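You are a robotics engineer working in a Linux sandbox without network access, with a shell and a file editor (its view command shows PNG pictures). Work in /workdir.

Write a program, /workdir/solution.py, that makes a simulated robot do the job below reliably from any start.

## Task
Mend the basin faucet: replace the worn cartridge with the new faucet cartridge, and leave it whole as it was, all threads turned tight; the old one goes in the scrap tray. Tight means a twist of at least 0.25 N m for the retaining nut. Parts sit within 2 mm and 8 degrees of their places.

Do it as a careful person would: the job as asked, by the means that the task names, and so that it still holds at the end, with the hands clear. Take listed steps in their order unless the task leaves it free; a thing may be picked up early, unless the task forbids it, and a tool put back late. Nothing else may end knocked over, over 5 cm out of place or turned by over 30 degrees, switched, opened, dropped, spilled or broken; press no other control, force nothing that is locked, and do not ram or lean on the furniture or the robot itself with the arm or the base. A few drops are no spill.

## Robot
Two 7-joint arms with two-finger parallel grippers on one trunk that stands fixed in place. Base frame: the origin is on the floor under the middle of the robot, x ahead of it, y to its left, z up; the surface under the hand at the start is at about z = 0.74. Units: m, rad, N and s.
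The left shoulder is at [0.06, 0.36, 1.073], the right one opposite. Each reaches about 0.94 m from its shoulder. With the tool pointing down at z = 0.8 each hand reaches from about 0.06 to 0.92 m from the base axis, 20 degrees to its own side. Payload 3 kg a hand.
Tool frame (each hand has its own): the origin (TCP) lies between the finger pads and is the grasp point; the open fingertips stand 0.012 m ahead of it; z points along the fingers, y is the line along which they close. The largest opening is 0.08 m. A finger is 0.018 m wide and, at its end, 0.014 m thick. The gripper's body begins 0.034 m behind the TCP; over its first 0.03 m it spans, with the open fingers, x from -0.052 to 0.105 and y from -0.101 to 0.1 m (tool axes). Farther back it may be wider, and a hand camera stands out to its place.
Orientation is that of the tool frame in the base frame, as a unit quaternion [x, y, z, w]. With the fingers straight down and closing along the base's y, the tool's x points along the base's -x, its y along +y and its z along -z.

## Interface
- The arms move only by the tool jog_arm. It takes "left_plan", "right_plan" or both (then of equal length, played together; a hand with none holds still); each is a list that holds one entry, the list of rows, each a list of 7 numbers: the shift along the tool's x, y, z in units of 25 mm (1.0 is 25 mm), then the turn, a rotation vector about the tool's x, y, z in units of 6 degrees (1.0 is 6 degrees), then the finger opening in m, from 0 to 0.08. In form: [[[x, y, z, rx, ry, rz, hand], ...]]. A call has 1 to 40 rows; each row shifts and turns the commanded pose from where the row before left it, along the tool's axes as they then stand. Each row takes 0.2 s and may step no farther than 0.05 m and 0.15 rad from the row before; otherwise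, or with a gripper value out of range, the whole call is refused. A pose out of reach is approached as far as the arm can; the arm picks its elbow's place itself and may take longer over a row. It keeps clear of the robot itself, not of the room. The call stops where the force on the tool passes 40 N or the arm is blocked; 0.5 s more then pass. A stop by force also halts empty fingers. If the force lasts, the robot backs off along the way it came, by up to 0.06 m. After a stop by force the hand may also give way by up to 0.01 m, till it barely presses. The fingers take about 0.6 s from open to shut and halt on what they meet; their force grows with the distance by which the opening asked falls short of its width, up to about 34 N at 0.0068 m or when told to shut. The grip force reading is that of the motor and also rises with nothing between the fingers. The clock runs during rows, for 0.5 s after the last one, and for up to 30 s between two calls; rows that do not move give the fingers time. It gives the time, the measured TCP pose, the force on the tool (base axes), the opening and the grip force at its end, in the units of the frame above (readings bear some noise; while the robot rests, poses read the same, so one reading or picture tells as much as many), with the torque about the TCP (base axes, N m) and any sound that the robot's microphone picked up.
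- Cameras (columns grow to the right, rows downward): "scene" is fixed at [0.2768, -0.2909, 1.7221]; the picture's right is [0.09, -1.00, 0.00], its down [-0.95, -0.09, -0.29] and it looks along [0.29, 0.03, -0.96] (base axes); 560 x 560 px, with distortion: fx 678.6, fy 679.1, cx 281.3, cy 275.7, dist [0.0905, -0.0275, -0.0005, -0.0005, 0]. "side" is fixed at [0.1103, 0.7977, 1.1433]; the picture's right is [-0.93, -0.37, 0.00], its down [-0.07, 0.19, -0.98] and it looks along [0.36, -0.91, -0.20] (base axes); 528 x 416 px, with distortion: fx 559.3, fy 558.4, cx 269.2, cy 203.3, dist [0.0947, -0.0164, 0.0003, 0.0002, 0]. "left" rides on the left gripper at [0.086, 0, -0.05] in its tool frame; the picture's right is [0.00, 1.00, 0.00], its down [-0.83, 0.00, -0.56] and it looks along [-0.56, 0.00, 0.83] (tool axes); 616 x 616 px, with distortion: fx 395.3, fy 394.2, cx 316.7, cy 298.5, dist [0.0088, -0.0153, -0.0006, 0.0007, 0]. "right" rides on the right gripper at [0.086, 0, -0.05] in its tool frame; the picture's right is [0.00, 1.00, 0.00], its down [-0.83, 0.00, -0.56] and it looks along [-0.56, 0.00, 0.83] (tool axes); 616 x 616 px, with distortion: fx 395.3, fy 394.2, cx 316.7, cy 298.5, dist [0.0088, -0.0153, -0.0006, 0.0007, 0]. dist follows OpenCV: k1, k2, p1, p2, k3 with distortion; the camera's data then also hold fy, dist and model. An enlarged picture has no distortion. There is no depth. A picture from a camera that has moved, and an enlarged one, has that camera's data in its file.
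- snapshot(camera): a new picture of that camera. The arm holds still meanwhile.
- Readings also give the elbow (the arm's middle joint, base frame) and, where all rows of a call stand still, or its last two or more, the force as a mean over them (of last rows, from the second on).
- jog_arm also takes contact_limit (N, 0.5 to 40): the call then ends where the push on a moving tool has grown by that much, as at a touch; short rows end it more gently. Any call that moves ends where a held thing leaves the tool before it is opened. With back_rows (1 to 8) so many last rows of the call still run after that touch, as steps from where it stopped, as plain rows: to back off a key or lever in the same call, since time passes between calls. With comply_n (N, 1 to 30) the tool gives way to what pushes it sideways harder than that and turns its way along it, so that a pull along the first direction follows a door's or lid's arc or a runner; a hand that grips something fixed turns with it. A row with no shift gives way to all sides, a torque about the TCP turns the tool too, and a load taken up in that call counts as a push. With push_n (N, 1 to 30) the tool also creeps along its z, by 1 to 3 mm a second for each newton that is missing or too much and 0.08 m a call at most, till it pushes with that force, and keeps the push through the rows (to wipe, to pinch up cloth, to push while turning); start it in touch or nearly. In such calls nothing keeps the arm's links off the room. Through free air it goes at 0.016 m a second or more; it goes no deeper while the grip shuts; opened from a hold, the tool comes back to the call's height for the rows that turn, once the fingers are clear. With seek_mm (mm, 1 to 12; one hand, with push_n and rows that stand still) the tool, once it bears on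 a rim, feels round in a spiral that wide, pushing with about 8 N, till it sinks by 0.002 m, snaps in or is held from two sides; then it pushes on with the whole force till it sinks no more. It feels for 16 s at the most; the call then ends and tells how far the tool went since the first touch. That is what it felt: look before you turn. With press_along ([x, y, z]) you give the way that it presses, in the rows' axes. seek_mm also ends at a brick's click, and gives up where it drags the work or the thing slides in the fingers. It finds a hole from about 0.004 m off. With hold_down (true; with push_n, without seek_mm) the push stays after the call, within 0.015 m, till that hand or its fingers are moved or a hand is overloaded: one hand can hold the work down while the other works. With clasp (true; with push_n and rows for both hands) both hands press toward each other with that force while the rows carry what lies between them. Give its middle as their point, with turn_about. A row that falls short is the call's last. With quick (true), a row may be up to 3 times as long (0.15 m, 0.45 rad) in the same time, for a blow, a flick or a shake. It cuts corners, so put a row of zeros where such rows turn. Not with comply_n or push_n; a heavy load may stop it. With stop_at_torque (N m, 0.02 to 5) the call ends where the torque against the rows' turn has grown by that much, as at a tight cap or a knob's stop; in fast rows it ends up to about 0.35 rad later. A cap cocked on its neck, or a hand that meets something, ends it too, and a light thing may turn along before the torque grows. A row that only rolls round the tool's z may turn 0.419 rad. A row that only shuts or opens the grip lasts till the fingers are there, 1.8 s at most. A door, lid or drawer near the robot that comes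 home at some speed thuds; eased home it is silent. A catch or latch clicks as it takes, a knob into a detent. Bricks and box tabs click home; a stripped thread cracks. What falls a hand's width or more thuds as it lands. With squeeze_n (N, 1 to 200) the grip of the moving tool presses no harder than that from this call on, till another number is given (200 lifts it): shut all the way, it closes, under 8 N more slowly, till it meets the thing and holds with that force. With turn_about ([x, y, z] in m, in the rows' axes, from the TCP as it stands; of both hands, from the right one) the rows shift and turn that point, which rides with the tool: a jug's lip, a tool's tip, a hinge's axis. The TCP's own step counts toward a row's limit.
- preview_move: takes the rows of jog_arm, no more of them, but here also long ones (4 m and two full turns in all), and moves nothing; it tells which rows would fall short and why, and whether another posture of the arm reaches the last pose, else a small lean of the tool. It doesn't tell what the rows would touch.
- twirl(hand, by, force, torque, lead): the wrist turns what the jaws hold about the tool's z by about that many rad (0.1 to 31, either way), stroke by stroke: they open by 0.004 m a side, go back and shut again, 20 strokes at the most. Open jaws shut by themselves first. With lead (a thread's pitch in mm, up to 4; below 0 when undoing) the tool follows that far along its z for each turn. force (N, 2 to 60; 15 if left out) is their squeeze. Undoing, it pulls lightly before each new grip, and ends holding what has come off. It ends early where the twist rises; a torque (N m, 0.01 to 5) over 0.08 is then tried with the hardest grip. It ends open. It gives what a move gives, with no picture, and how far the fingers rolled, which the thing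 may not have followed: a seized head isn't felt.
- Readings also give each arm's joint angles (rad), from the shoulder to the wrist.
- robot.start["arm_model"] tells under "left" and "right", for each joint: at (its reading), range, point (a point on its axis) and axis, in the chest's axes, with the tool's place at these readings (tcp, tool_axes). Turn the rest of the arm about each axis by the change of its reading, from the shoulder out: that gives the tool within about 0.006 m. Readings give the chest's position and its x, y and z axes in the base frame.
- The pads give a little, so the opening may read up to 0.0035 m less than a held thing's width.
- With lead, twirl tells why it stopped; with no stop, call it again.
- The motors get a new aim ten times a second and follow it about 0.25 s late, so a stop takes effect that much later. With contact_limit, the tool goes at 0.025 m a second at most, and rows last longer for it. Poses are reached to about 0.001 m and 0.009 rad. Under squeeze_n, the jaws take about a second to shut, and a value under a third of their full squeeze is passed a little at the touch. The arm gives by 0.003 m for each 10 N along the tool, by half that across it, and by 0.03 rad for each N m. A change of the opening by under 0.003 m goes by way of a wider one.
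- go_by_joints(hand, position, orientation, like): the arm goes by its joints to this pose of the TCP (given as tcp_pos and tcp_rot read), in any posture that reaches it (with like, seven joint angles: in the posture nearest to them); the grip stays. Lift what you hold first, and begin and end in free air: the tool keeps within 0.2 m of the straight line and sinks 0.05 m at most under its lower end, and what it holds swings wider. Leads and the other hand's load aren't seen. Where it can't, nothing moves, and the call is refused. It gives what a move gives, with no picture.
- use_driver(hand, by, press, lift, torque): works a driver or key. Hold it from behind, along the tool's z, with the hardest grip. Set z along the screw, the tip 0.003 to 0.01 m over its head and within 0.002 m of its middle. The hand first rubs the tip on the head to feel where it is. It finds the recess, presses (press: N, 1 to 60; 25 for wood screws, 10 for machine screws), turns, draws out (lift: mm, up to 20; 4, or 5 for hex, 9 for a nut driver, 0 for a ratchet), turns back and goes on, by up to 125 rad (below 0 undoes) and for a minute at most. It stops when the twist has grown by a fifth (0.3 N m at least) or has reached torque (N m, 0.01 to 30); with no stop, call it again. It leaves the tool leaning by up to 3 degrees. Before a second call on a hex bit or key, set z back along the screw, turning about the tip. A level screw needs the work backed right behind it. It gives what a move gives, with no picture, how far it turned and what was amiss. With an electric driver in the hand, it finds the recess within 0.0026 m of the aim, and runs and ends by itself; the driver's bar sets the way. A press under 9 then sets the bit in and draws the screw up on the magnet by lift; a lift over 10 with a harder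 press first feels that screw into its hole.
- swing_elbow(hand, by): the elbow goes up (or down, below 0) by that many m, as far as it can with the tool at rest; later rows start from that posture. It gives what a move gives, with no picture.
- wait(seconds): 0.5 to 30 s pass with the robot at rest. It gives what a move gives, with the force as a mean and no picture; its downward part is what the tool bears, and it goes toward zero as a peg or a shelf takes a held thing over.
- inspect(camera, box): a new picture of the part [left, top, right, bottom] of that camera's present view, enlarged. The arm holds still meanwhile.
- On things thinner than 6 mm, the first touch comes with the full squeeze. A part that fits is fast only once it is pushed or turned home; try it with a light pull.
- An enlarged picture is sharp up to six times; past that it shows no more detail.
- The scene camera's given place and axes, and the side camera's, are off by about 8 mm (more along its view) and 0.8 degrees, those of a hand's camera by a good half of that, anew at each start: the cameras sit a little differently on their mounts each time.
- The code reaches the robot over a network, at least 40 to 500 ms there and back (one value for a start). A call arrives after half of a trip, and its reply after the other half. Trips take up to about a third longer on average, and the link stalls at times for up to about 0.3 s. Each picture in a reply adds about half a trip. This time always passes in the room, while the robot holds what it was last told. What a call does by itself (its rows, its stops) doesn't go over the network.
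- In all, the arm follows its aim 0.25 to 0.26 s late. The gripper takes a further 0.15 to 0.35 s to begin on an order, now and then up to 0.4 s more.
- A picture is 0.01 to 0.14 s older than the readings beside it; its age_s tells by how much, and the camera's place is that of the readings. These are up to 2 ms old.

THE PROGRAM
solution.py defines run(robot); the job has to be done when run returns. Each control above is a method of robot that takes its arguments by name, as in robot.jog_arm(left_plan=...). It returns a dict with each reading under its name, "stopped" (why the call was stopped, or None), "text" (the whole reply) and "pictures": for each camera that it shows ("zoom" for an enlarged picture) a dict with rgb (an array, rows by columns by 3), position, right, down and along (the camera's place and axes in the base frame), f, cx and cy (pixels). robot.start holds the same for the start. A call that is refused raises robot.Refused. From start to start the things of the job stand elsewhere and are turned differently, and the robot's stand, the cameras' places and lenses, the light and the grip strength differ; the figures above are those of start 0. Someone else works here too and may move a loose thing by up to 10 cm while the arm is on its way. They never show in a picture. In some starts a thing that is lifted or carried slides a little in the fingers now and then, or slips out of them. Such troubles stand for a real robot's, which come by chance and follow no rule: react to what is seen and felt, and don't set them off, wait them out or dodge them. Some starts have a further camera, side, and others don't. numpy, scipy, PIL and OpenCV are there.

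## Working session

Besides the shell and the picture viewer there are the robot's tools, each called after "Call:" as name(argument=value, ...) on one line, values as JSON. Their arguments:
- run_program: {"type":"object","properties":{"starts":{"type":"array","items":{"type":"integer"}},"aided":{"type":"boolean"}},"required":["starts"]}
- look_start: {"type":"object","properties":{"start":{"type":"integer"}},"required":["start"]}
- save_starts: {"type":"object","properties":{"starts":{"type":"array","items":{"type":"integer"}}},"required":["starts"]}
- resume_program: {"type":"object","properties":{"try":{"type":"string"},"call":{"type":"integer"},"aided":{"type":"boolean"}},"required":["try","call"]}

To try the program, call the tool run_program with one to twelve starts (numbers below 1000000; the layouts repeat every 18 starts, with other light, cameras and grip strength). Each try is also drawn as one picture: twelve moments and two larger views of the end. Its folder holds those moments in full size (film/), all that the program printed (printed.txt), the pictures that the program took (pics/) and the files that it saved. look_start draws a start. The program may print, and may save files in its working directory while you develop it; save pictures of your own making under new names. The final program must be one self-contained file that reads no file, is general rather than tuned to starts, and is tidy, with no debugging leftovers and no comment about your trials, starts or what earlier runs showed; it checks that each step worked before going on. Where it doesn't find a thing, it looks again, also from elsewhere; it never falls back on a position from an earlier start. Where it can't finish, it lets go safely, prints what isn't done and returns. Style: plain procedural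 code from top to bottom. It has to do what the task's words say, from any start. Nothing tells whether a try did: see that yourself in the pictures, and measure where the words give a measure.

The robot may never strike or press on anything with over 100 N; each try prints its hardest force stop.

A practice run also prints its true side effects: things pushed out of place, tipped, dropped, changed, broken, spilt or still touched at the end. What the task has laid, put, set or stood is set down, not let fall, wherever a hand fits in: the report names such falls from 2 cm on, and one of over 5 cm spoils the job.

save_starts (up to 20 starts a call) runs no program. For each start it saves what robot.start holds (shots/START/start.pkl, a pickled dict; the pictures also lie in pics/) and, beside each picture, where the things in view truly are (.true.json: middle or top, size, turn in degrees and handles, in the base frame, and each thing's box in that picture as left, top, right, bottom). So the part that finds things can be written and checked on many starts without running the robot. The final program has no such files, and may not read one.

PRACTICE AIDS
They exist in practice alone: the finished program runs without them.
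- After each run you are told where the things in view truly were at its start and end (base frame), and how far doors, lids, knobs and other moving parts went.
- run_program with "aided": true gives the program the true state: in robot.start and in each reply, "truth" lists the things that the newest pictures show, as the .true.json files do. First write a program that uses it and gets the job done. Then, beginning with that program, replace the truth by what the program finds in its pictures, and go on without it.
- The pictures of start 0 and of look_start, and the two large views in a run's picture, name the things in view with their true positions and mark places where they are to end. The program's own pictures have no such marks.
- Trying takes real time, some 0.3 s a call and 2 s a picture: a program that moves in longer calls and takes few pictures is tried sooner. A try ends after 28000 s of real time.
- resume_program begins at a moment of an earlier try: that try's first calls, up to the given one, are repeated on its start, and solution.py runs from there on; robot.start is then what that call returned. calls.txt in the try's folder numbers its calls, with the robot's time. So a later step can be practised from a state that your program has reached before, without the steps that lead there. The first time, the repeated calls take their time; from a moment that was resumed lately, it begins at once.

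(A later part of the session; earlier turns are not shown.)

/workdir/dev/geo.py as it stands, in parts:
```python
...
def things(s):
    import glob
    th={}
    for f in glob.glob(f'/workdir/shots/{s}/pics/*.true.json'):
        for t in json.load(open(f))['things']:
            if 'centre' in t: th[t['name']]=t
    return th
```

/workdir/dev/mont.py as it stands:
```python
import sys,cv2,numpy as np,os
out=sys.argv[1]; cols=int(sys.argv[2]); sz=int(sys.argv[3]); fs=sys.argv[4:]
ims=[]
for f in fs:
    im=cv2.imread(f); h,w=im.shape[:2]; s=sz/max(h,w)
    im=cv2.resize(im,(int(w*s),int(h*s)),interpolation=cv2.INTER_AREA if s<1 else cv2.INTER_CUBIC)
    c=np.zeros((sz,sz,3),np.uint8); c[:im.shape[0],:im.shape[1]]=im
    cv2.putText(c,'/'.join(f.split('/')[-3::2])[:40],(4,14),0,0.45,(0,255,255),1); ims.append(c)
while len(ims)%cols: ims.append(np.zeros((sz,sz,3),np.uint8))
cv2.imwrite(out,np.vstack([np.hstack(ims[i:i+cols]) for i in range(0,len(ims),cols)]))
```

View /workdir/pics/m.png

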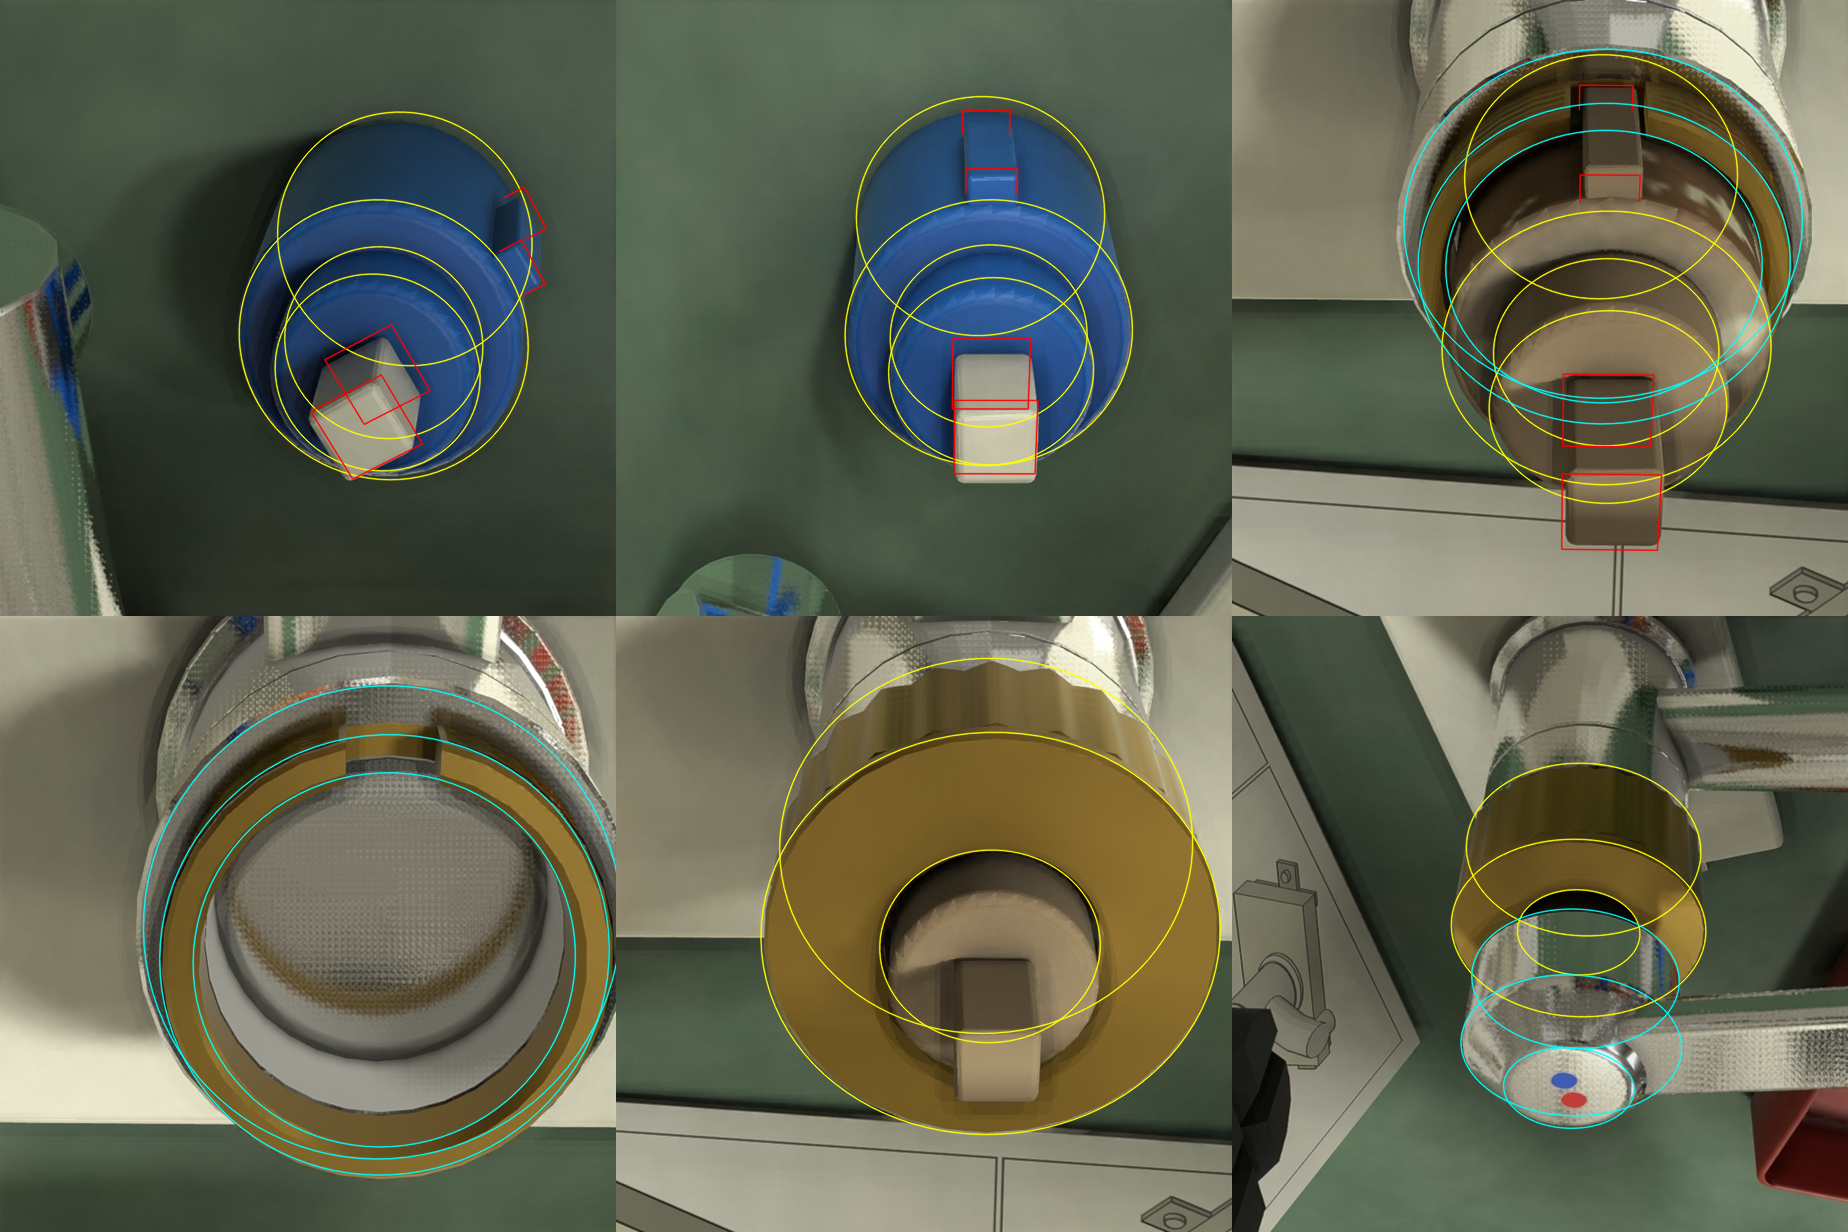

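```bash
cd /workdir; ls; ls dev dev/p runs; cat dev/p/a_head.py dev/p/b_cam.py dev/p/c_move.py
```

```text
dev
pics
runs
shots
solution.py
start0
dev:
base.py
e1.py
e2.py
e3.py
e4.py
e5.py
e6.py
e7.py
e8.py
geo.py
lib0.py
mont.py
mount0.npy
p
t_cal.py
t_dim.py
t_dots.py

dev/p:
a_head.py
b_cam.py
c_move.py

runs:
002_start0
003_start0
004_start0
005_start0
006_start0
007_start0
008_start0
009_start1
009_start12
009_start17
009_start5
009_start6
009_start7
from types import SimpleNamespace

import cv2
import numpy as np
from scipy.optimize import least_squares
from scipy.spatial.transform import Rotation

UP = np.array([0.0, 0.0, 1.0])
DOT_GAP, DOT_RADIUS = 0.0064, 0.0025
LEVER_TOP = 0.156


def as_view(picture):
    """A picture as an ideal pinhole view."""
    f, cx, cy = picture["f"], picture["cx"], picture["cy"]
    rgb = np.ascontiguousarray(picture["rgb"])
    if "dist" in picture:
        lens = np.array([[f, 0, cx], [0, picture.get("fy", f), cy], [0, 0, 1.0]])
        ideal = np.array([[f, 0, cx], [0, f, cy], [0, 0, 1.0]])
        rgb = cv2.undistort(rgb, lens, np.array(picture["dist"], float), None, ideal)
    axes = np.array([picture["right"], picture["down"], picture["along"]], float)
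    return SimpleNamespace(rgb=rgb, f=f, centre=np.array([cx, cy], float), axes=axes,
                           position=np.array(picture["position"], float))


def corrected(view, mount):
    """The view with its camera shifted and turned on its mount."""
    result = SimpleNamespace(**vars(view))
    result.position = view.position + mount[:3] @ view.axes
    result.axes = Rotation.from_rotvec(mount[3:]).as_matrix() @ view.axes
    return result


def project(view, points):
    local = (np.asarray(points) - view.position) @ view.axes.T
    return view.centre + view.f * local[..., :2] / np.maximum(local[..., 2:], 1e-3)


def at_height(view, pixels, z):
    """Where the rays through the pixels meet the level z."""
    flat = (np.asarray(pixels, float) - view.centre) / view.f
    rays = flat @ view.axes[:2] + view.axes[2]
    return view.position + rays * (z - view.position[2]) / np.minimum(rays[..., 2:], -0.02)


def scale_at(view, point):
    """Pixels to the metre at that point."""
    return view.f / max((point - view.position) @ view.axes[2], 0.02)


def dot_pairs(view, scale):
    """Red and blue dots side by side, clearest first, as (clearness, red pixel, blue pixel)."""
    logs = np.log(view.rgb.astype(np.float32) + 12)
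    radius = DOT_RADIUS * scale
    size = 2 * int(radius) + 3
    found = []
    for tint in (logs[..., 0] - logs[..., 1], logs[..., 2] - (logs[..., 0] + logs[..., 1]) / 2):
        blob = cv2.GaussianBlur(tint, (0, 0), 0.55 * radius) - cv2.GaussianBlur(tint, (0, 0), 1.6 * radius)
        rows, columns = np.nonzero((blob == cv2.dilate(blob, np.ones((size, size)))) & (blob > 0.06))
        best = np.argsort(-blob[rows, columns])[:300]
        found.append((tint, np.c_[columns, rows][best], blob[rows, columns][best]))
    (red, reds, red_strength), (blue, blues, blue_strength) = found
    gaps = np.linalg.norm(reds[:, None] - blues[None], axis=2) / (DOT_GAP * scale)
    ring = np.exp(1j * np.linspace(0, 2 * np.pi, 24, endpoint=False))
    pairs = []
    for i, j in zip(*np.nonzero((gaps > 0.45) & (gaps < 1.6))):
        one, other = complex(*reds[i]), complex(*blues[j])
        around = (one + other) / 2 + (other - one) * (1.35 * ring.real + 0.85j * ring.imag)
        around = np.c_[around.real, around.imag]
        if around.min() < 1 or (around > np.array(red.shape[::-1]) - 2).any():
            continue
        red_ground, blue_ground = sample(red, around), sample(blue, around)
        clearness = min(red[reds[i][1], reds[i][0]] - np.percentile(red_ground, 90),
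                        blue[blues[j][1], blues[j][0]] - np.percentile(blue_ground, 90))
        clearness -= red_ground.std() + blue_ground.std()
        if clearness > 0.08:
            pairs.append((clearness, blob_middle(red - np.median(red_ground), reds[i], radius),
                          blob_middle(blue - np.median(blue_ground), blues[j], radius)))
    return sorted(pairs, key=lambda pair: -pair[0])


def sample(image, pixels):
    pixels = np.asarray(pixels, np.float32)
    flat = pixels.reshape(-1, 1, 2)
    values = [cv2.remap(image, flat[i:i + 30000], None, cv2.INTER_LINEAR, borderMode=cv2.BORDER_REPLICATE)
              for i in range(0, len(flat), 30000)]
    return np.concatenate(values).reshape(pixels.shape[:-1] + image.shape[2:])


def blob_middle(tint, pixel, radius):
    steps = np.linspace(-1.5, 1.5, 31) * radius
    offsets = np.stack(np.meshgrid(steps, steps), -1).reshape(-1, 2)
    offsets = offsets[np.linalg.norm(offsets, axis=1) <= 1.5 * radius]
    middle = np.array(pixel, float)
    for _ in range(4):
        values = sample(tint, middle + offsets)
        weights = np.clip(values / max(np.percentile(values, 92), 1e-3), 0.3, 0.7) - 0.3
        middle = middle + weights @ offsets / max(weights.sum(), 1e-6)
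    return middle


def heading(yaw):
    return np.array([np.cos(yaw), np.sin(yaw), 0.0])


def wrap(angle):
    return (angle + np.pi) % (2 * np.pi) - np.pi


def downward(yaw, pitch=0.0):
    """Tool axes: fingers down, the camera looking toward yaw. Pitch above 0 leans the fingers that way."""
    return Rotation.from_euler("ZY", [yaw, np.pi - pitch]).as_matrix()


def reading(job, name):
    return np.array(job.last[job.hand + "_" + name])


def tool_pose(job):
    return reading(job, "tcp_pos"), Rotation.from_quat(reading(job, "tcp_rot")).as_matrix()


def rows_between(start, start_axes, end, end_axes, opening, step, turn_step=0.14):
    """Rows along a straight line, eased in and out."""
    turn = Rotation.from_matrix(start_axes.T @ end_axes).as_rotvec()
    length = max(np.linalg.norm(end - start) / step, np.linalg.norm(turn) / turn_step)
    count = max(1, int(np.ceil(length)))
    shares = np.ones(count)
    if np.linalg.norm(end - start) > 0.012 and step > 0.006:
        shares = np.r_[0.4, np.ones(max(count - 1, 1)), 0.5, 0.15]
    rows, axes = [], start_axes
    for share in shares / shares.sum():
        rows.append([*(axes.T @ (end - start) * share / 0.025), *(turn * share / np.radians(6)), opening])
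        axes = axes @ Rotation.from_rotvec(turn * share).as_matrix()
    return rows


def jog(job, rows, **options):
    """Plays rows and keeps track of the commanded pose; tells why they were stopped, or None."""
    for first in range(0, len(rows), 40):
        part = [[float(value) for value in row] for row in rows[first:first + 40]]
        job.last = job.robot.jog_arm(**{job.hand + "_plan": [part]}, **options)
        for row in part:
            job.aim = job.aim + job.aim_axes @ np.array(row[:3]) * 0.025
            job.aim_axes = job.aim_axes @ Rotation.from_rotvec(np.array(row[3:6]) * np.radians(6)).as_matrix()
        position, axes = tool_pose(job)
        astray = np.linalg.norm(position - job.aim) > 0.003 or np.abs(axes - job.aim_axes).max() > 0.025
        if job.last["stopped"] or astray or "push_n" in options:
            job.aim, job.aim_axes = position, axes
        if job.last["stopped"]:
            return job.last["stopped"]
    return None


def move(job, *poses, step=0.035, **options):
    """Straight lines through the poses, each (position, axes)."""
    rows, start, start_axes = [], job.aim, job.aim_axes
    for end, end_axes in poses:
        rows += rows_between(start, start_axes, end, end_axes, job.opening, step)
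        start, start_axes = end, end_axes
    return jog(job, rows, **options)


def use_hand(job, hand):
    job.hand = hand
    job.aim, job.aim_axes = tool_pose(job)
    job.opening = float(np.clip(reading(job, "grip_width"), 0, 0.08))


def look(job, camera=None):
    view = as_view(job.robot.snapshot(camera=camera or job.hand)["pictures"][camera or job.hand])
    return view if camera else corrected(view, job.mount)
```

```bash
cd /workdir; cat dev/base.py dev/geo.py dev/lib0.py dev/e8.py dev/t_cal.py dev/t_dim.py; nproc; free -g; python3 -c "import cv2, scipy, numpy; print(cv2.__version__, scipy.__version__, numpy.__version__)"
```

```text
import sys,pickle,glob,json; sys.path.insert(0,'/workdir/dev')
import geo
for f_ in sorted(glob.glob('/workdir/dev/p/[a-y]_*.py')): exec(compile(open(f_).read(),f_,'exec'))
np.set_printoptions(linewidth=200,suppress=True)
def V(png,mount=None):
    v=as_view(geo.load(png)); return v if mount is None else corrected(v,mount)
def circ(c,r,n=90,R=np.eye(3)):
    a=np.linspace(0,2*np.pi,n); return c+(np.c_[np.cos(a),np.sin(a),0*a]*r)@R.T
def draw(im,v,P,col=(0,255,255),k=1):
    cv2.polylines(im,[np.round((project(v,P)*k+(k-1)/2)*16).astype(np.int32)],False,col,1,cv2.LINE_AA,4)
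import numpy as np, cv2, pickle, json
def K_of(p): return np.array([[p['f'],0,p['cx']],[0,p.get('fy',p['f']),p['cy']],[0,0,1.]])
def Rc(p): return np.array([p['right'],p['down'],p['along']],float)
def proj(p,P):
    d=(np.atleast_2d(P)-p['position'])@Rc(p).T
    uv,_=cv2.projectPoints(d,np.zeros(3),np.zeros(3),K_of(p),np.array(p.get('dist',np.zeros(5)),float))
    return uv[:,0]
def ray(p,uv):
    n=cv2.undistortPoints(np.array(uv,float).reshape(-1,1,2),K_of(p),np.array(p.get('dist',np.zeros(5)),float))[:,0]
    return np.c_[n,np.ones(len(n))]@Rc(p)
def onz(p,uv,z):
    r=ray(p,uv); return p['position']+r*((z-p['position'][2])/r[:,2])[:,None]
def load(png):
    p=json.load(open(png[:-4]+'.json')); p={k:(np.array(v) if isinstance(v,list) else v) for k,v in p.items()}
    p['rgb']=cv2.imread(png)[:,:,::-1].copy(); return p
def start(s): return pickle.load(open(f'/workdir/shots/{s}/start.pkl','rb'))
def things(s):
    import glob
    th={}
    for f in glob.glob(f'/workdir/shots/{s}/pics/*.true.json'):
        for t in json.load(open(f))['things']:
            if 'centre' in t: th[t['name']]=t
    return th
import numpy as np, cv2, pickle
from scipy.spatial.transform import Rotation as Rot

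class S: pass
def init(robot, hand):
    S.robot=robot; S.hand=hand; S.last=robot.start
    S.p=np.array(robot.start[hand+'_tcp_pos']); S.R=Rot.from_quat(robot.start[hand+'_tcp_rot']).as_matrix()
    S.w=float(np.clip(robot.start[hand+'_grip_width'],0,0.08))
def pose(r=None):
    r=r or S.last
    return np.array(r[S.hand+'_tcp_pos']), Rot.from_quat(r[S.hand+'_tcp_rot']).as_matrix()
def down(yaw, tilt=0.0):
    return Rot.from_euler('z',yaw).as_matrix()@Rot.from_quat([0,1,0,0]).as_matrix()@Rot.from_euler('y',tilt).as_matrix()
def rows_to(p0,R0,p1,R1,w,step=0.03,ang=0.14):
    rv=Rot.from_matrix(R0.T@R1).as_rotvec()
    n=max(1,int(np.ceil(max(np.linalg.norm(p1-p0)/step,np.linalg.norm(rv)/ang))))
    rows=[];R=R0.copy()
    for i in range(n):
        d=R.T@(p1-p0)/n
        rows.append([*(d/0.025),*(rv/n/np.radians(6)),w])
        R=R@Rot.from_rotvec(rv/n).as_matrix()
    return [[float(v) for v in r] for r in rows]
def jog(rows,**kw):
    r=S.robot.jog_arm(**{S.hand+'_plan':[rows]},**kw); S.last=r
    for row in rows:
        S.p=S.p+S.R@np.array(row[:3])*0.025
        S.R=S.R@Rot.from_rotvec(np.array(row[3:6])*np.radians(6)).as_matrix()
    if r['stopped'] or 'push_n' in kw or 'comply_n' in kw:
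        S.p,S.R=pose(r)
    return r
def brief(tag,r=None):
    r=r or S.last; h=S.hand
    p,R=pose(r)
    print(tag,'t',r['time_s'],'p',p,'err',((p-S.p)*1000).round(1),'yaw %.1f'%np.degrees(np.arctan2(-R[1,0],-R[0,0])),'z',R[:,2].round(3),'F',r[h+'_ft_force'],'T',r[h+'_torque'],'w',r[h+'_grip_width'],'gf',r[h+'_grip_force'],'stop',r['stopped'])
def move(p1,R1=None,w=None,step=0.03,ang=0.14,**kw):
    p0,R0=S.p,S.R
    if R1 is None: R1=R0
    if w is not None: S.w=w
    rows=rows_to(p0,R0,np.array(p1,float),R1,S.w,step,ang)
    for i in range(0,len(rows),40):
        r=jog(rows[i:i+40],**kw)
        if r['stopped']: break
    return r
def grip(w,**kw):
    S.w=w
    return jog([[0,0,0,0,0,0,w]],**kw)
def truth(name,r=None):
    r=r or S.last
    t=r['truth']
    if isinstance(t,dict): t=t['things']
    for x in t:
        if x['name']==name and 'centre' in x: return x
def project(pic,P):
    d=np.atleast_2d(P)-pic['position']
    z=d@pic['along']
    return np.stack([pic['cx']+pic['f']*(d@pic['right'])/z,pic['cy']+pic.get('fy',pic['f'])*(d@pic['down'])/z],-1)
def zoom(cam,pic,P,half):
    u,v=project(pic,P)[0]
    h,w=pic['rgb'].shape[:2]
    u=np.clip(u,half,w-half);v=np.clip(v,half,h-half)
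    r=S.robot.inspect(camera=cam,box=[int(u-half),int(v-half),int(u+half),int(v+half)])
    return r
def snap(cam=None):
    cam=cam or S.hand
    return S.robot.snapshot(camera=cam)['pictures'][cam]

def T(tag,names=('faucet lever','retaining nut','worn cartridge','faucet cartridge'),cam='side'):
    r=S.robot.snapshot(camera=cam)
    for n in names:
        t=truth(n,r)
        if t: print('   ',tag,n,t['centre'],t['yaw'],t['tilt'],t['foot_top_z'])
    return r['pictures'][cam]
Z=lambda z: np.array([0,0,z])
def extra(r):
    print('   |',[l for l in r['text'].split('\n') if not l.startswith(('left','chest','time','right_tcp','right_ft','right_torq','right_grip','right_joint','right_elb','right joints'))])
def fine(p1,R1=None,tol=0.0005,n=3):
    p1=np.array(p1,float)
    move(p1,R1,step=0.01)
    for i in range(n):
        p,R=pose()
        if np.linalg.norm((p-p1)[:2])<tol: break
        move(S.p+(p1-p)*0.8,S.R,step=0.002)
def sounds(r):
    return [l for l in r['text'].split('\n') if not l.startswith(('left','chest','time','right_tcp','right_ft','right_torq','right_grip','right_joint','right_elb','right joints'))]
import pickle
def run(robot):
    job=SimpleNamespace(robot=robot,last=robot.start,mount=np.zeros(6))
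    v=as_view(robot.start['pictures']['scene'])
    c,r,b=dot_pairs(v,scale_at(v,at_height(v,v.centre,0.896)))[0]
    R,B=at_height(v,[r,b],0.896); top=(R+B)/2; yaw=np.arctan2(*(R-B)[1::-1])-np.pi/2
    hand='left' if top[1]>0 else 'right'; other='right' if hand=='left' else 'left'
    use_hand(job,other)
    sh=np.array([0.06,0.36 if other=='left' else -0.36,0]); d=(job.aim-sh)*[1,1,0]
    print(move(job,(sh+d/np.linalg.norm(d)*0.33+UP*1.15,job.aim_axes)),reading(job,'elbow'))
    use_hand(job,hand)
    F,L=heading(yaw),heading(yaw+np.pi/2)
    log=[]
    move(job,(top*[1,1,0]-0.03*F+UP*max(1.04,job.aim[2]),downward(yaw)))
    for (f,l,h,y,p) in [(-0.01,0,0.10,0,0),(0,0,0.08,-1.1,0),(0,0,0.045,-1.1,0),(-0.03,0.0,0.045,0,0),(0,0,0.045,1.1,0),(0,0,0.08,1.1,0),(0.03,0.0,0.10,0,-0.45),(-0.07,0.02,0.05,0,0.35),
          (-0.08,0.10,0.14,0,-0.25),(-0.08,-0.03,0.14,0,-0.25),(-0.10,0.22,0.12,0,-0.1)]:
        st=move(job,(top+f*F+l*L+h*UP,downward(yaw+y,p)))
        r=robot.snapshot(camera=hand)
        log.append({k:v for k,v in r.items()})
        p_,R_=tool_pose(job); pic=r['pictures'][hand]
        print(st,((p_-job.aim)*1000).round(1),(R_.T@(pic['position']-p_)).round(4),reading(job,'elbow'))
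    pickle.dump((hand,log),open('cal.pkl','wb'))
import sys,pickle; sys.path.insert(0,'dev')
import geo
exec(open('dev/p/a_head.py').read()+open('dev/p/b_cam.py').read()+open('dev/p/c_move.py').read())
np.set_printoptions(linewidth=200,suppress=True)
for s in [1,5,6,7,12,17]:
    hand,log=pickle.load(open(f'runs/009_start{s}/cal.pkl','rb'))
    A=np.array(geo.things(s)['retaining nut']['centre']); top=A*[1,1,0]+[0,0,0.896]; yaw0=np.radians(45 if s==1 else 0)
    obs=[]
    for r in log:
        v=as_view(r['pictures'][hand]); u=project(v,top)
        pr=[p for p in dot_pairs(v,scale_at(v,top)) if np.linalg.norm(p[1]-u)<60]
        obs.append((v,np.array(pr[0][1:]),pr[0][0]) if pr else None)
    print(s,[None if o is None else round(float(o[2]),2) for o in obs])
    for sub in ([0,1,2,3,4,5,6,7,8,9,10],[0,1,2,3,4,5],[0,1,2,4,5,7],[0,2,5,7]):
        O=[obs[i] for i in sub if obs[i]]
        def res(x):
            d=x[6:9]+np.outer([1,-1],heading(x[9]+np.pi/2))*x[10]/2
            return np.r_[np.concatenate([((project(corrected(v,x[:6]),d)-uv)/scale_at(v,top)*1e4).ravel() for v,uv,_ in O]),x[:3]/0.004,x[3:6]/0.008]
        f=least_squares(res,np.r_[np.zeros(6),top,yaw0,0.006],x_scale=0.001)
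        x=f.x; print('   mount',(x[:3]*1000).round(1),np.degrees(x[3:6]).round(2),'top err',((x[6:9]-top)*1000).round(2),'yaw %.2f gap %.2f rms(mm) %.3f'%(np.degrees(x[9]-yaw0),x[10]*1000,np.sqrt(np.mean(f.fun[:-6]**2))/10))
        if len(sub)==11: np.save(f'runs/009_start{s}/mount.npy',x)
exec(open('dev/base.py').read())
top=np.array([0.64,-0.32,0.8887]); O=[]
for f in sorted(glob.glob('runs/002_start0/pics/0*_right.png'))+['runs/003_start0/pics/006_right.png']:
    v=V(f); u=project(v,top)
    pr=[p for p in dot_pairs(v,scale_at(v,top)) if np.linalg.norm(p[1]-u)<70]
    if pr: O.append((v,np.array(pr[0][1:])))
def res(x):
    d=x[6:9]+np.outer([1,-1],heading(x[9]+np.pi/2))*0.003
    return np.r_[np.concatenate([((project(corrected(v,x[:6]),d)-uv)/scale_at(v,top)*1e4).ravel() for v,uv in O]),x[:3]/0.01,x[3:6]/0.01,(x[6:9]-top)/0.0002]
f=least_squares(res,np.r_[np.zeros(6),top,0],x_scale=0.001); m=f.x[:6]; print(len(O),f.x.round(4),np.abs(f.fun).max()); np.save('dev/mount0.npy',m)
A=np.array([0.64,-0.32,0.74]); ims=[]
def cart(im,v,c,yaw):
    for r,h in [(.0175,0),(.0175,.040),(.012,.040),(.012,.050)]: draw(im,v,circ(c+UP*h,r))
    F,L=heading(yaw),heading(yaw+np.pi/2)
    for h in (.05,.066): draw(im,v,np.array([c+UP*h+.0045*(a*F+b*L) for a,b in [(1,1),(1,-1),(-1,-1),(-1,1),(1,1)]]),(0,0,255))
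    for h in (.016,.038): draw(im,v,np.array([c+UP*h+(a*F+b*L) for a,b in [(.0175,.003),(.0205,.003),(.0205,-.003),(.0175,-.003)]]),(0,0,255))
for f,what in [('002_start0/pics/011_zoom','n'),('007_start0/pics/194_zoom','n'),('005_start0/pics/186_zoom','o'),('005_start0/pics/208_zoom','r'),('003_start0/pics/036_zoom','nut'),('002_start0/pics/020_zoom','lev')]:
    v=V('runs/'+f+'.png',m); im=v.rgb[:,:,::-1].copy()
    if what=='n': cart(im,v,np.array([0.546,-0.277,0.74]),np.radians(118))
    if what=='o': cart(im,v,A+UP*0.07,np.pi)
    if what in('o','r'):
        for r,h in [(.0215,.093),(.0183,.093),(.024,.084)]: draw(im,v,circ(A+UP*h,r),(255,255,0))
    if what in('nut','lev'):
        for r,h in [(.027,.087),(.027,.111),(.013,.111)]: draw(im,v,circ(A+UP*h,r))
    if what=='lev':
        for r,h in [(.021,.124),(.021,.140),(.012,.1487)]: draw(im,v,circ(A+UP*h,r),(255,255,0))
    ims.append(im)
cv2.imwrite('pics/m.png',np.vstack([np.hstack(ims[:3]),np.hstack(ims[3:])]))
2
               total        used        free      shared  buff/cache   available
Mem:               3           0           3           0           0           3
Swap:              0           0           0
4.12.0 1.16.1 2.3.5
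```

View /workdir/start0/pics/000_scene.png

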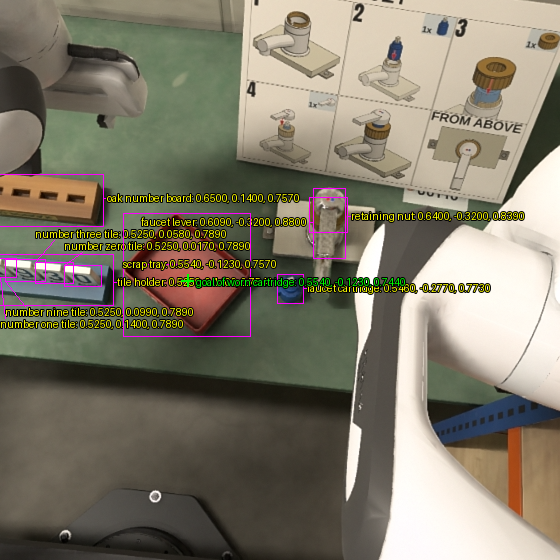

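```bash
cd /workdir; ls runs/009_start5/pics; python3 dev/mont.py pics/m.png 4 480 $(ls runs/009_start5/pics/*_right.png | tail -12); cat dev/e7.py | head -80
```

```text
000_left.json
000_left.png
000_right.json
000_right.png
000_scene.json
000_scene.png
000_side.json
000_side.png
005_right.json
005_right.png
007_right.json
007_right.png
010_right.json
010_right.png
012_right.json
012_right.png
015_right.json
015_right.png
018_right.json
018_right.png
020_right.json
020_right.png
023_right.json
023_right.png
025_right.json
025_right.png
028_right.json
028_right.png
030_right.json
030_right.png
def run(robot):
    init(robot,'right'); S.w=0
    A=np.array([0.64,-0.32,0])
    for off,yaw in [((0.0015,0),0),((0,0.0025),0),((0,0),0.09),((0,0),0)]:
        fine(A+[off[0],off[1],0.905],down(yaw)); brief('over %s %s'%(off,yaw))
        r=move(S.p-Z(0.038),step=0.003,contact_limit=8); brief('   in'); print('     ',sounds(r)[:-1])
        T('  ',['faucet cartridge'],'right')
        if off!=(0,0) or yaw: move(S.p*[1,1,0]+Z(0.905),step=0.006)
    r=jog([[0,0,0,0,0,0,0]]*5,push_n=10); brief('push'); extra(r)
    grip(0.03); move(A+Z(0.93),step=0.015); T('seated',['faucet cartridge'],'right')
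    B=np.array([0.577,-0.547,0])
    move(B+[0,0.05,0.90],down(0),w=0.08); print(S.last['right_elbow'])
    r=robot.swing_elbow(hand='right',by=0.05); S.last=r; print(r['right_elbow'],r['right_joint angles'],sounds(r))
    move(A+Z(0.95),down(0))
    for y in (45,90,45,0,-45,-90,-135,-90,0):
        r=move(A+Z(0.95),down(np.radians(y))); print(y,r['right_elbow'],r['right_joint angles'],r['stopped'])
```

View /workdir/pics/m.png

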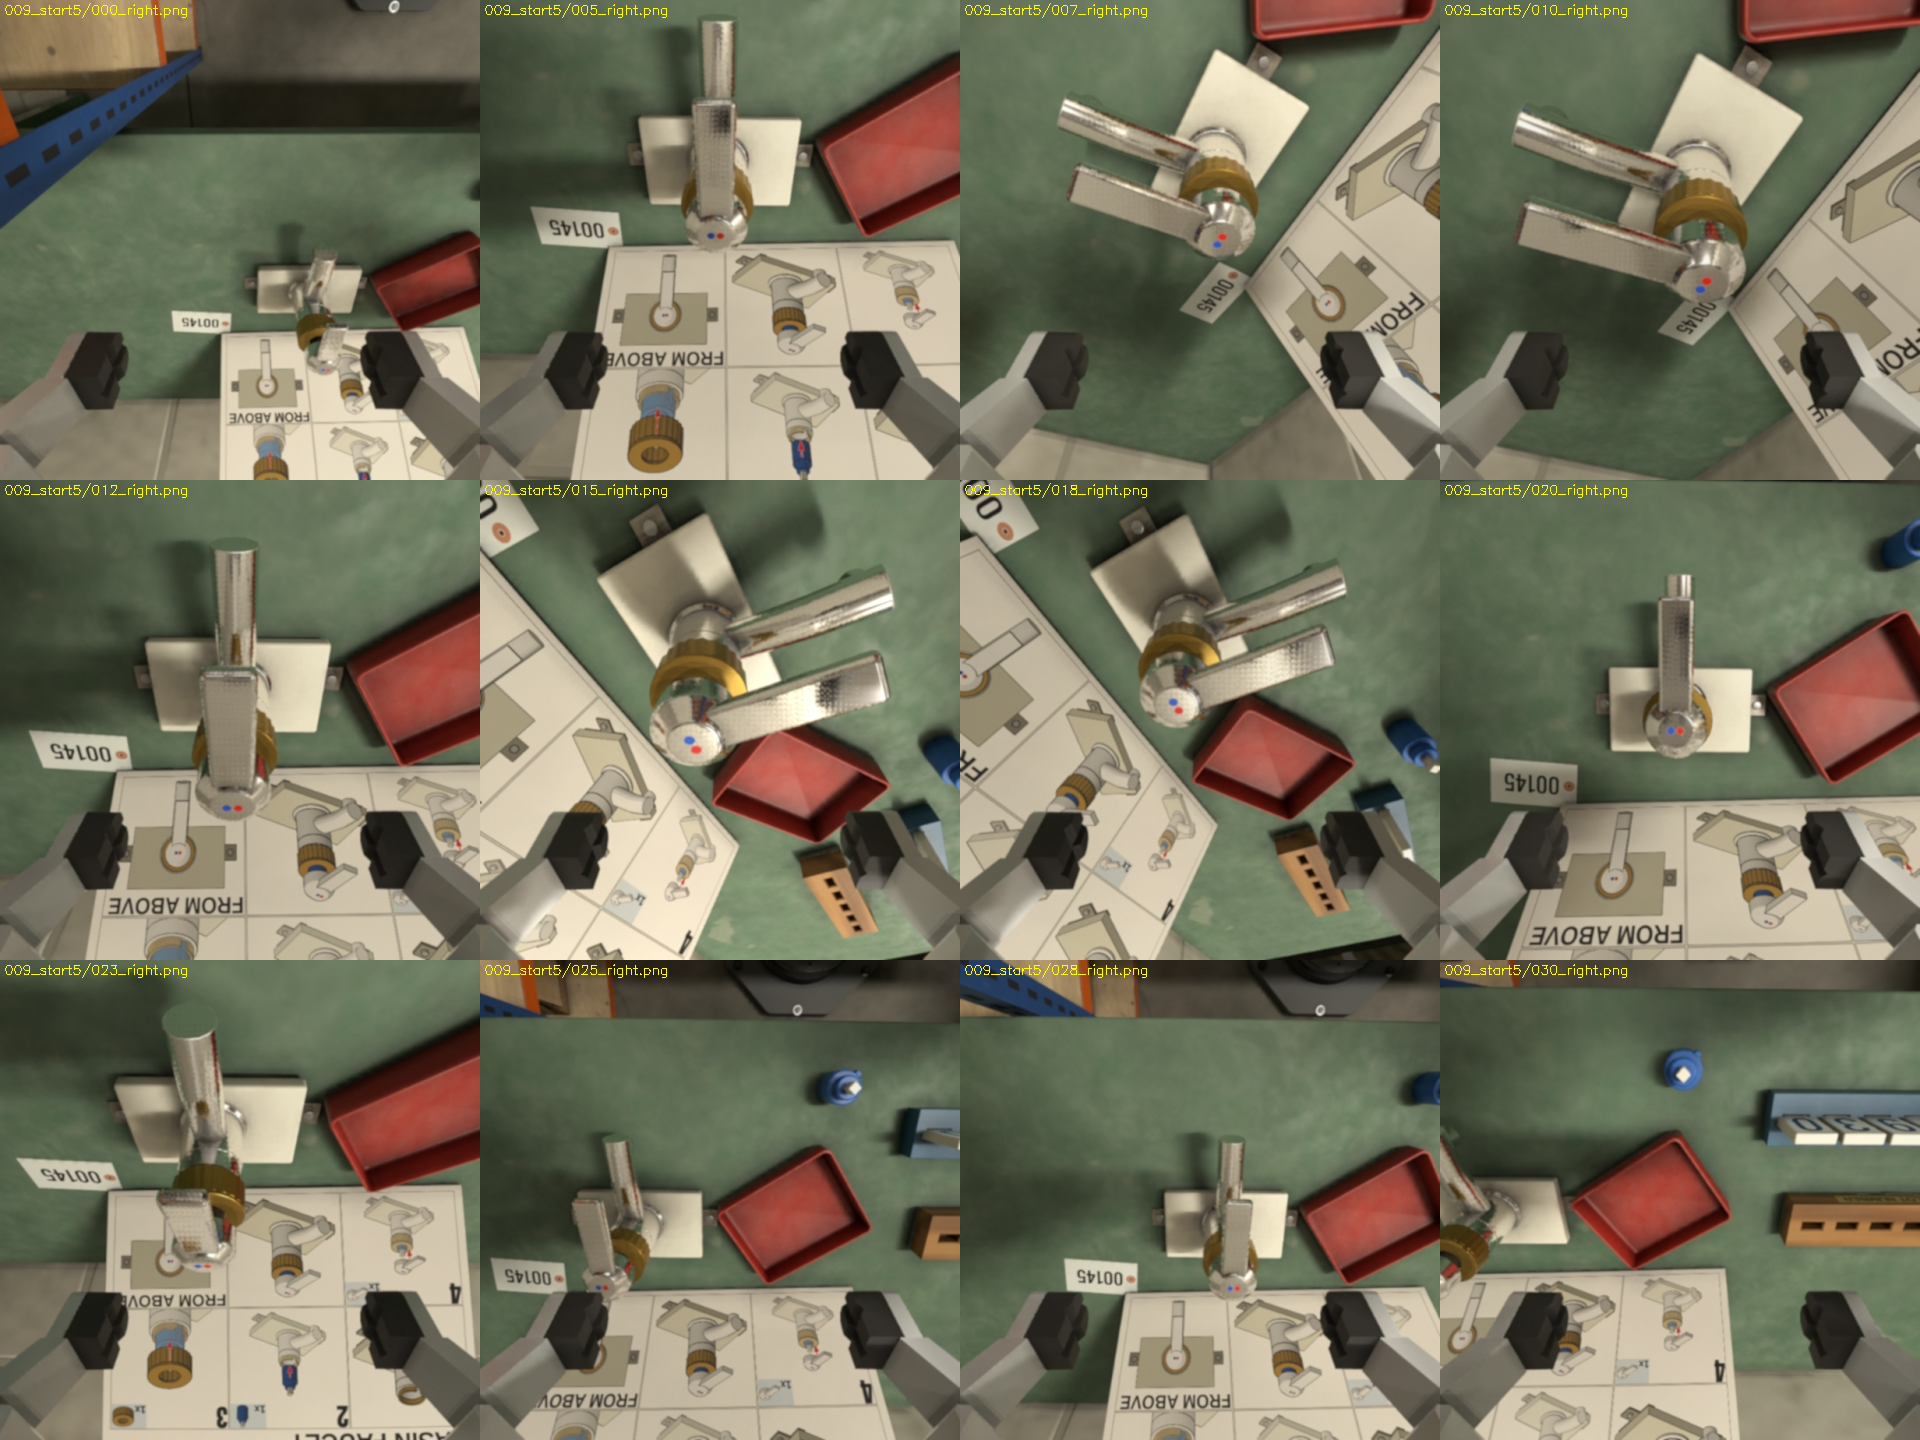

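```bash
cd /workdir; python3 dev/mont.py pics/m.png 4 480 runs/005_start0/pics/186_zoom.png runs/005_start0/pics/208_zoom.png runs/003_start0/pics/036_zoom.png runs/002_start0/pics/020_zoom.png runs/007_start0/pics/194_zoom.png $(ls runs/005_start0/pics/*_right.png | tail -7); python3 -c "
import sys; sys.path.insert(0,'dev'); import geo
for k,t in geo.things(5).items(): print(t)
" | cut -c1-330
```

```text
{'name': 'faucet cartridge', 'centre': [0.426, -0.095, 0.773], 'size': [0.035, 0.038, 0.066], 'yaw': -133.0, 'tilt': 0, 'foot_top_z': [0.74, 0.806], 'box': [140, -28, 206, 5]}
{'name': 'retaining nut', 'centre': [0.59, -0.32, 0.839], 'size': [0.054, 0.054, 0.024], 'yaw': -90.0, 'tilt': 0, 'foot_top_z': [0.827, 0.851]}
{'name': 'faucet lever', 'centre': [0.559, -0.32, 0.88], 'size': [0.042, 0.104, 0.031], 'yaw': -90.0, 'tilt': 0, 'foot_top_z': [0.864, 0.896]}
{'name': 'worn cartridge', 'centre': [0.588, -0.32, 0.843], 'size': [0.035, 0.038, 0.066], 'yaw': -90.0, 'tilt': 0, 'foot_top_z': [0.81, 0.876]}
{'name': 'number zero tile', 'centre': [0.475, 0.222, 0.789], 'size': [0.036, 0.01, 0.074], 'yaw': -90.0, 'tilt': 0, 'foot_top_z': [0.752, 0.826], 'box': [607, 44, 643, 66]}
{'name': 'number three tile', 'centre': [0.475, 0.058, 0.789], 'size': [0.036, 0.01, 0.074], 'yaw': -90.0, 'tilt': 0, 'foot_top_z': [0.752, 0.826], 'box': [372, 45, 443, 67]}
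{'name': 'number nine tile', 'centre': [0.475, 0.099, 0.789], 'size': [0.036, 0.01, 0.074], 'yaw': -90.0, 'tilt': 0, 'foot_top_z': [0.752, 0.826], 'box': [431, 44, 512, 67]}
{'name': 'number one tile', 'centre': [0.475, 0.14, 0.789], 'size': [0.036, 0.01, 0.074], 'yaw': -90.0, 'tilt': 0, 'foot_top_z': [0.752, 0.826], 'box': [493, 44, 580, 66]}
{'name': 'number six tile', 'centre': [0.475, 0.181, 0.789], 'size': [0.036, 0.01, 0.074], 'yaw': -90.0, 'tilt': 0, 'foot_top_z': [0.752, 0.826], 'box': [547, 44, 643, 67]}
{'name': 'oak number board', 'centre': [0.6, 0.14, 0.757], 'size': [0.22, 0.06, 0.034], 'yaw': -90.0, 'tilt': 0, 'foot_top_z': [0.74, 0.774], 'box': [347, 174, 613, 249]}
{'name': 'scrap tray', 'centre': [0.58, -0.132, 0.757], 'size': [0.15, 0.12, 0.035], 'yaw': 124.0, 'tilt': 0, 'foot_top_z': [0.74, 0.775], 'box': [53, 78, 275, 285]}
{'name': 'tile holder', 'centre': [0.475, 0.14, 0.754], 'size': [0.296, 0.054, 0.028], 'yaw': -90.0, 'tilt': 0, 'foot_top_z': [0.74, 0.768], 'box': [305, 6, 643, 96]}
{'name': 'measuring jug', 'centre': [0.17, -0.773, 1.02], 'size': [0.173, 0.12, 0.145], 'yaw': 180.0, 'tilt': 0, 'foot_top_z': [0.948, 1.093], 'handles': [[0.09, -0.773, 1.028]]}
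{'name': 'leaflet', 'centre': [0.796, -0.243, 0.873], 'size': [0.42, 0.193, 0.265], 'yaw': -88.0, 'tilt': 0, 'foot_top_z': [0.74, 1.005], 'box': [-10, 289, 296, 624]}
```

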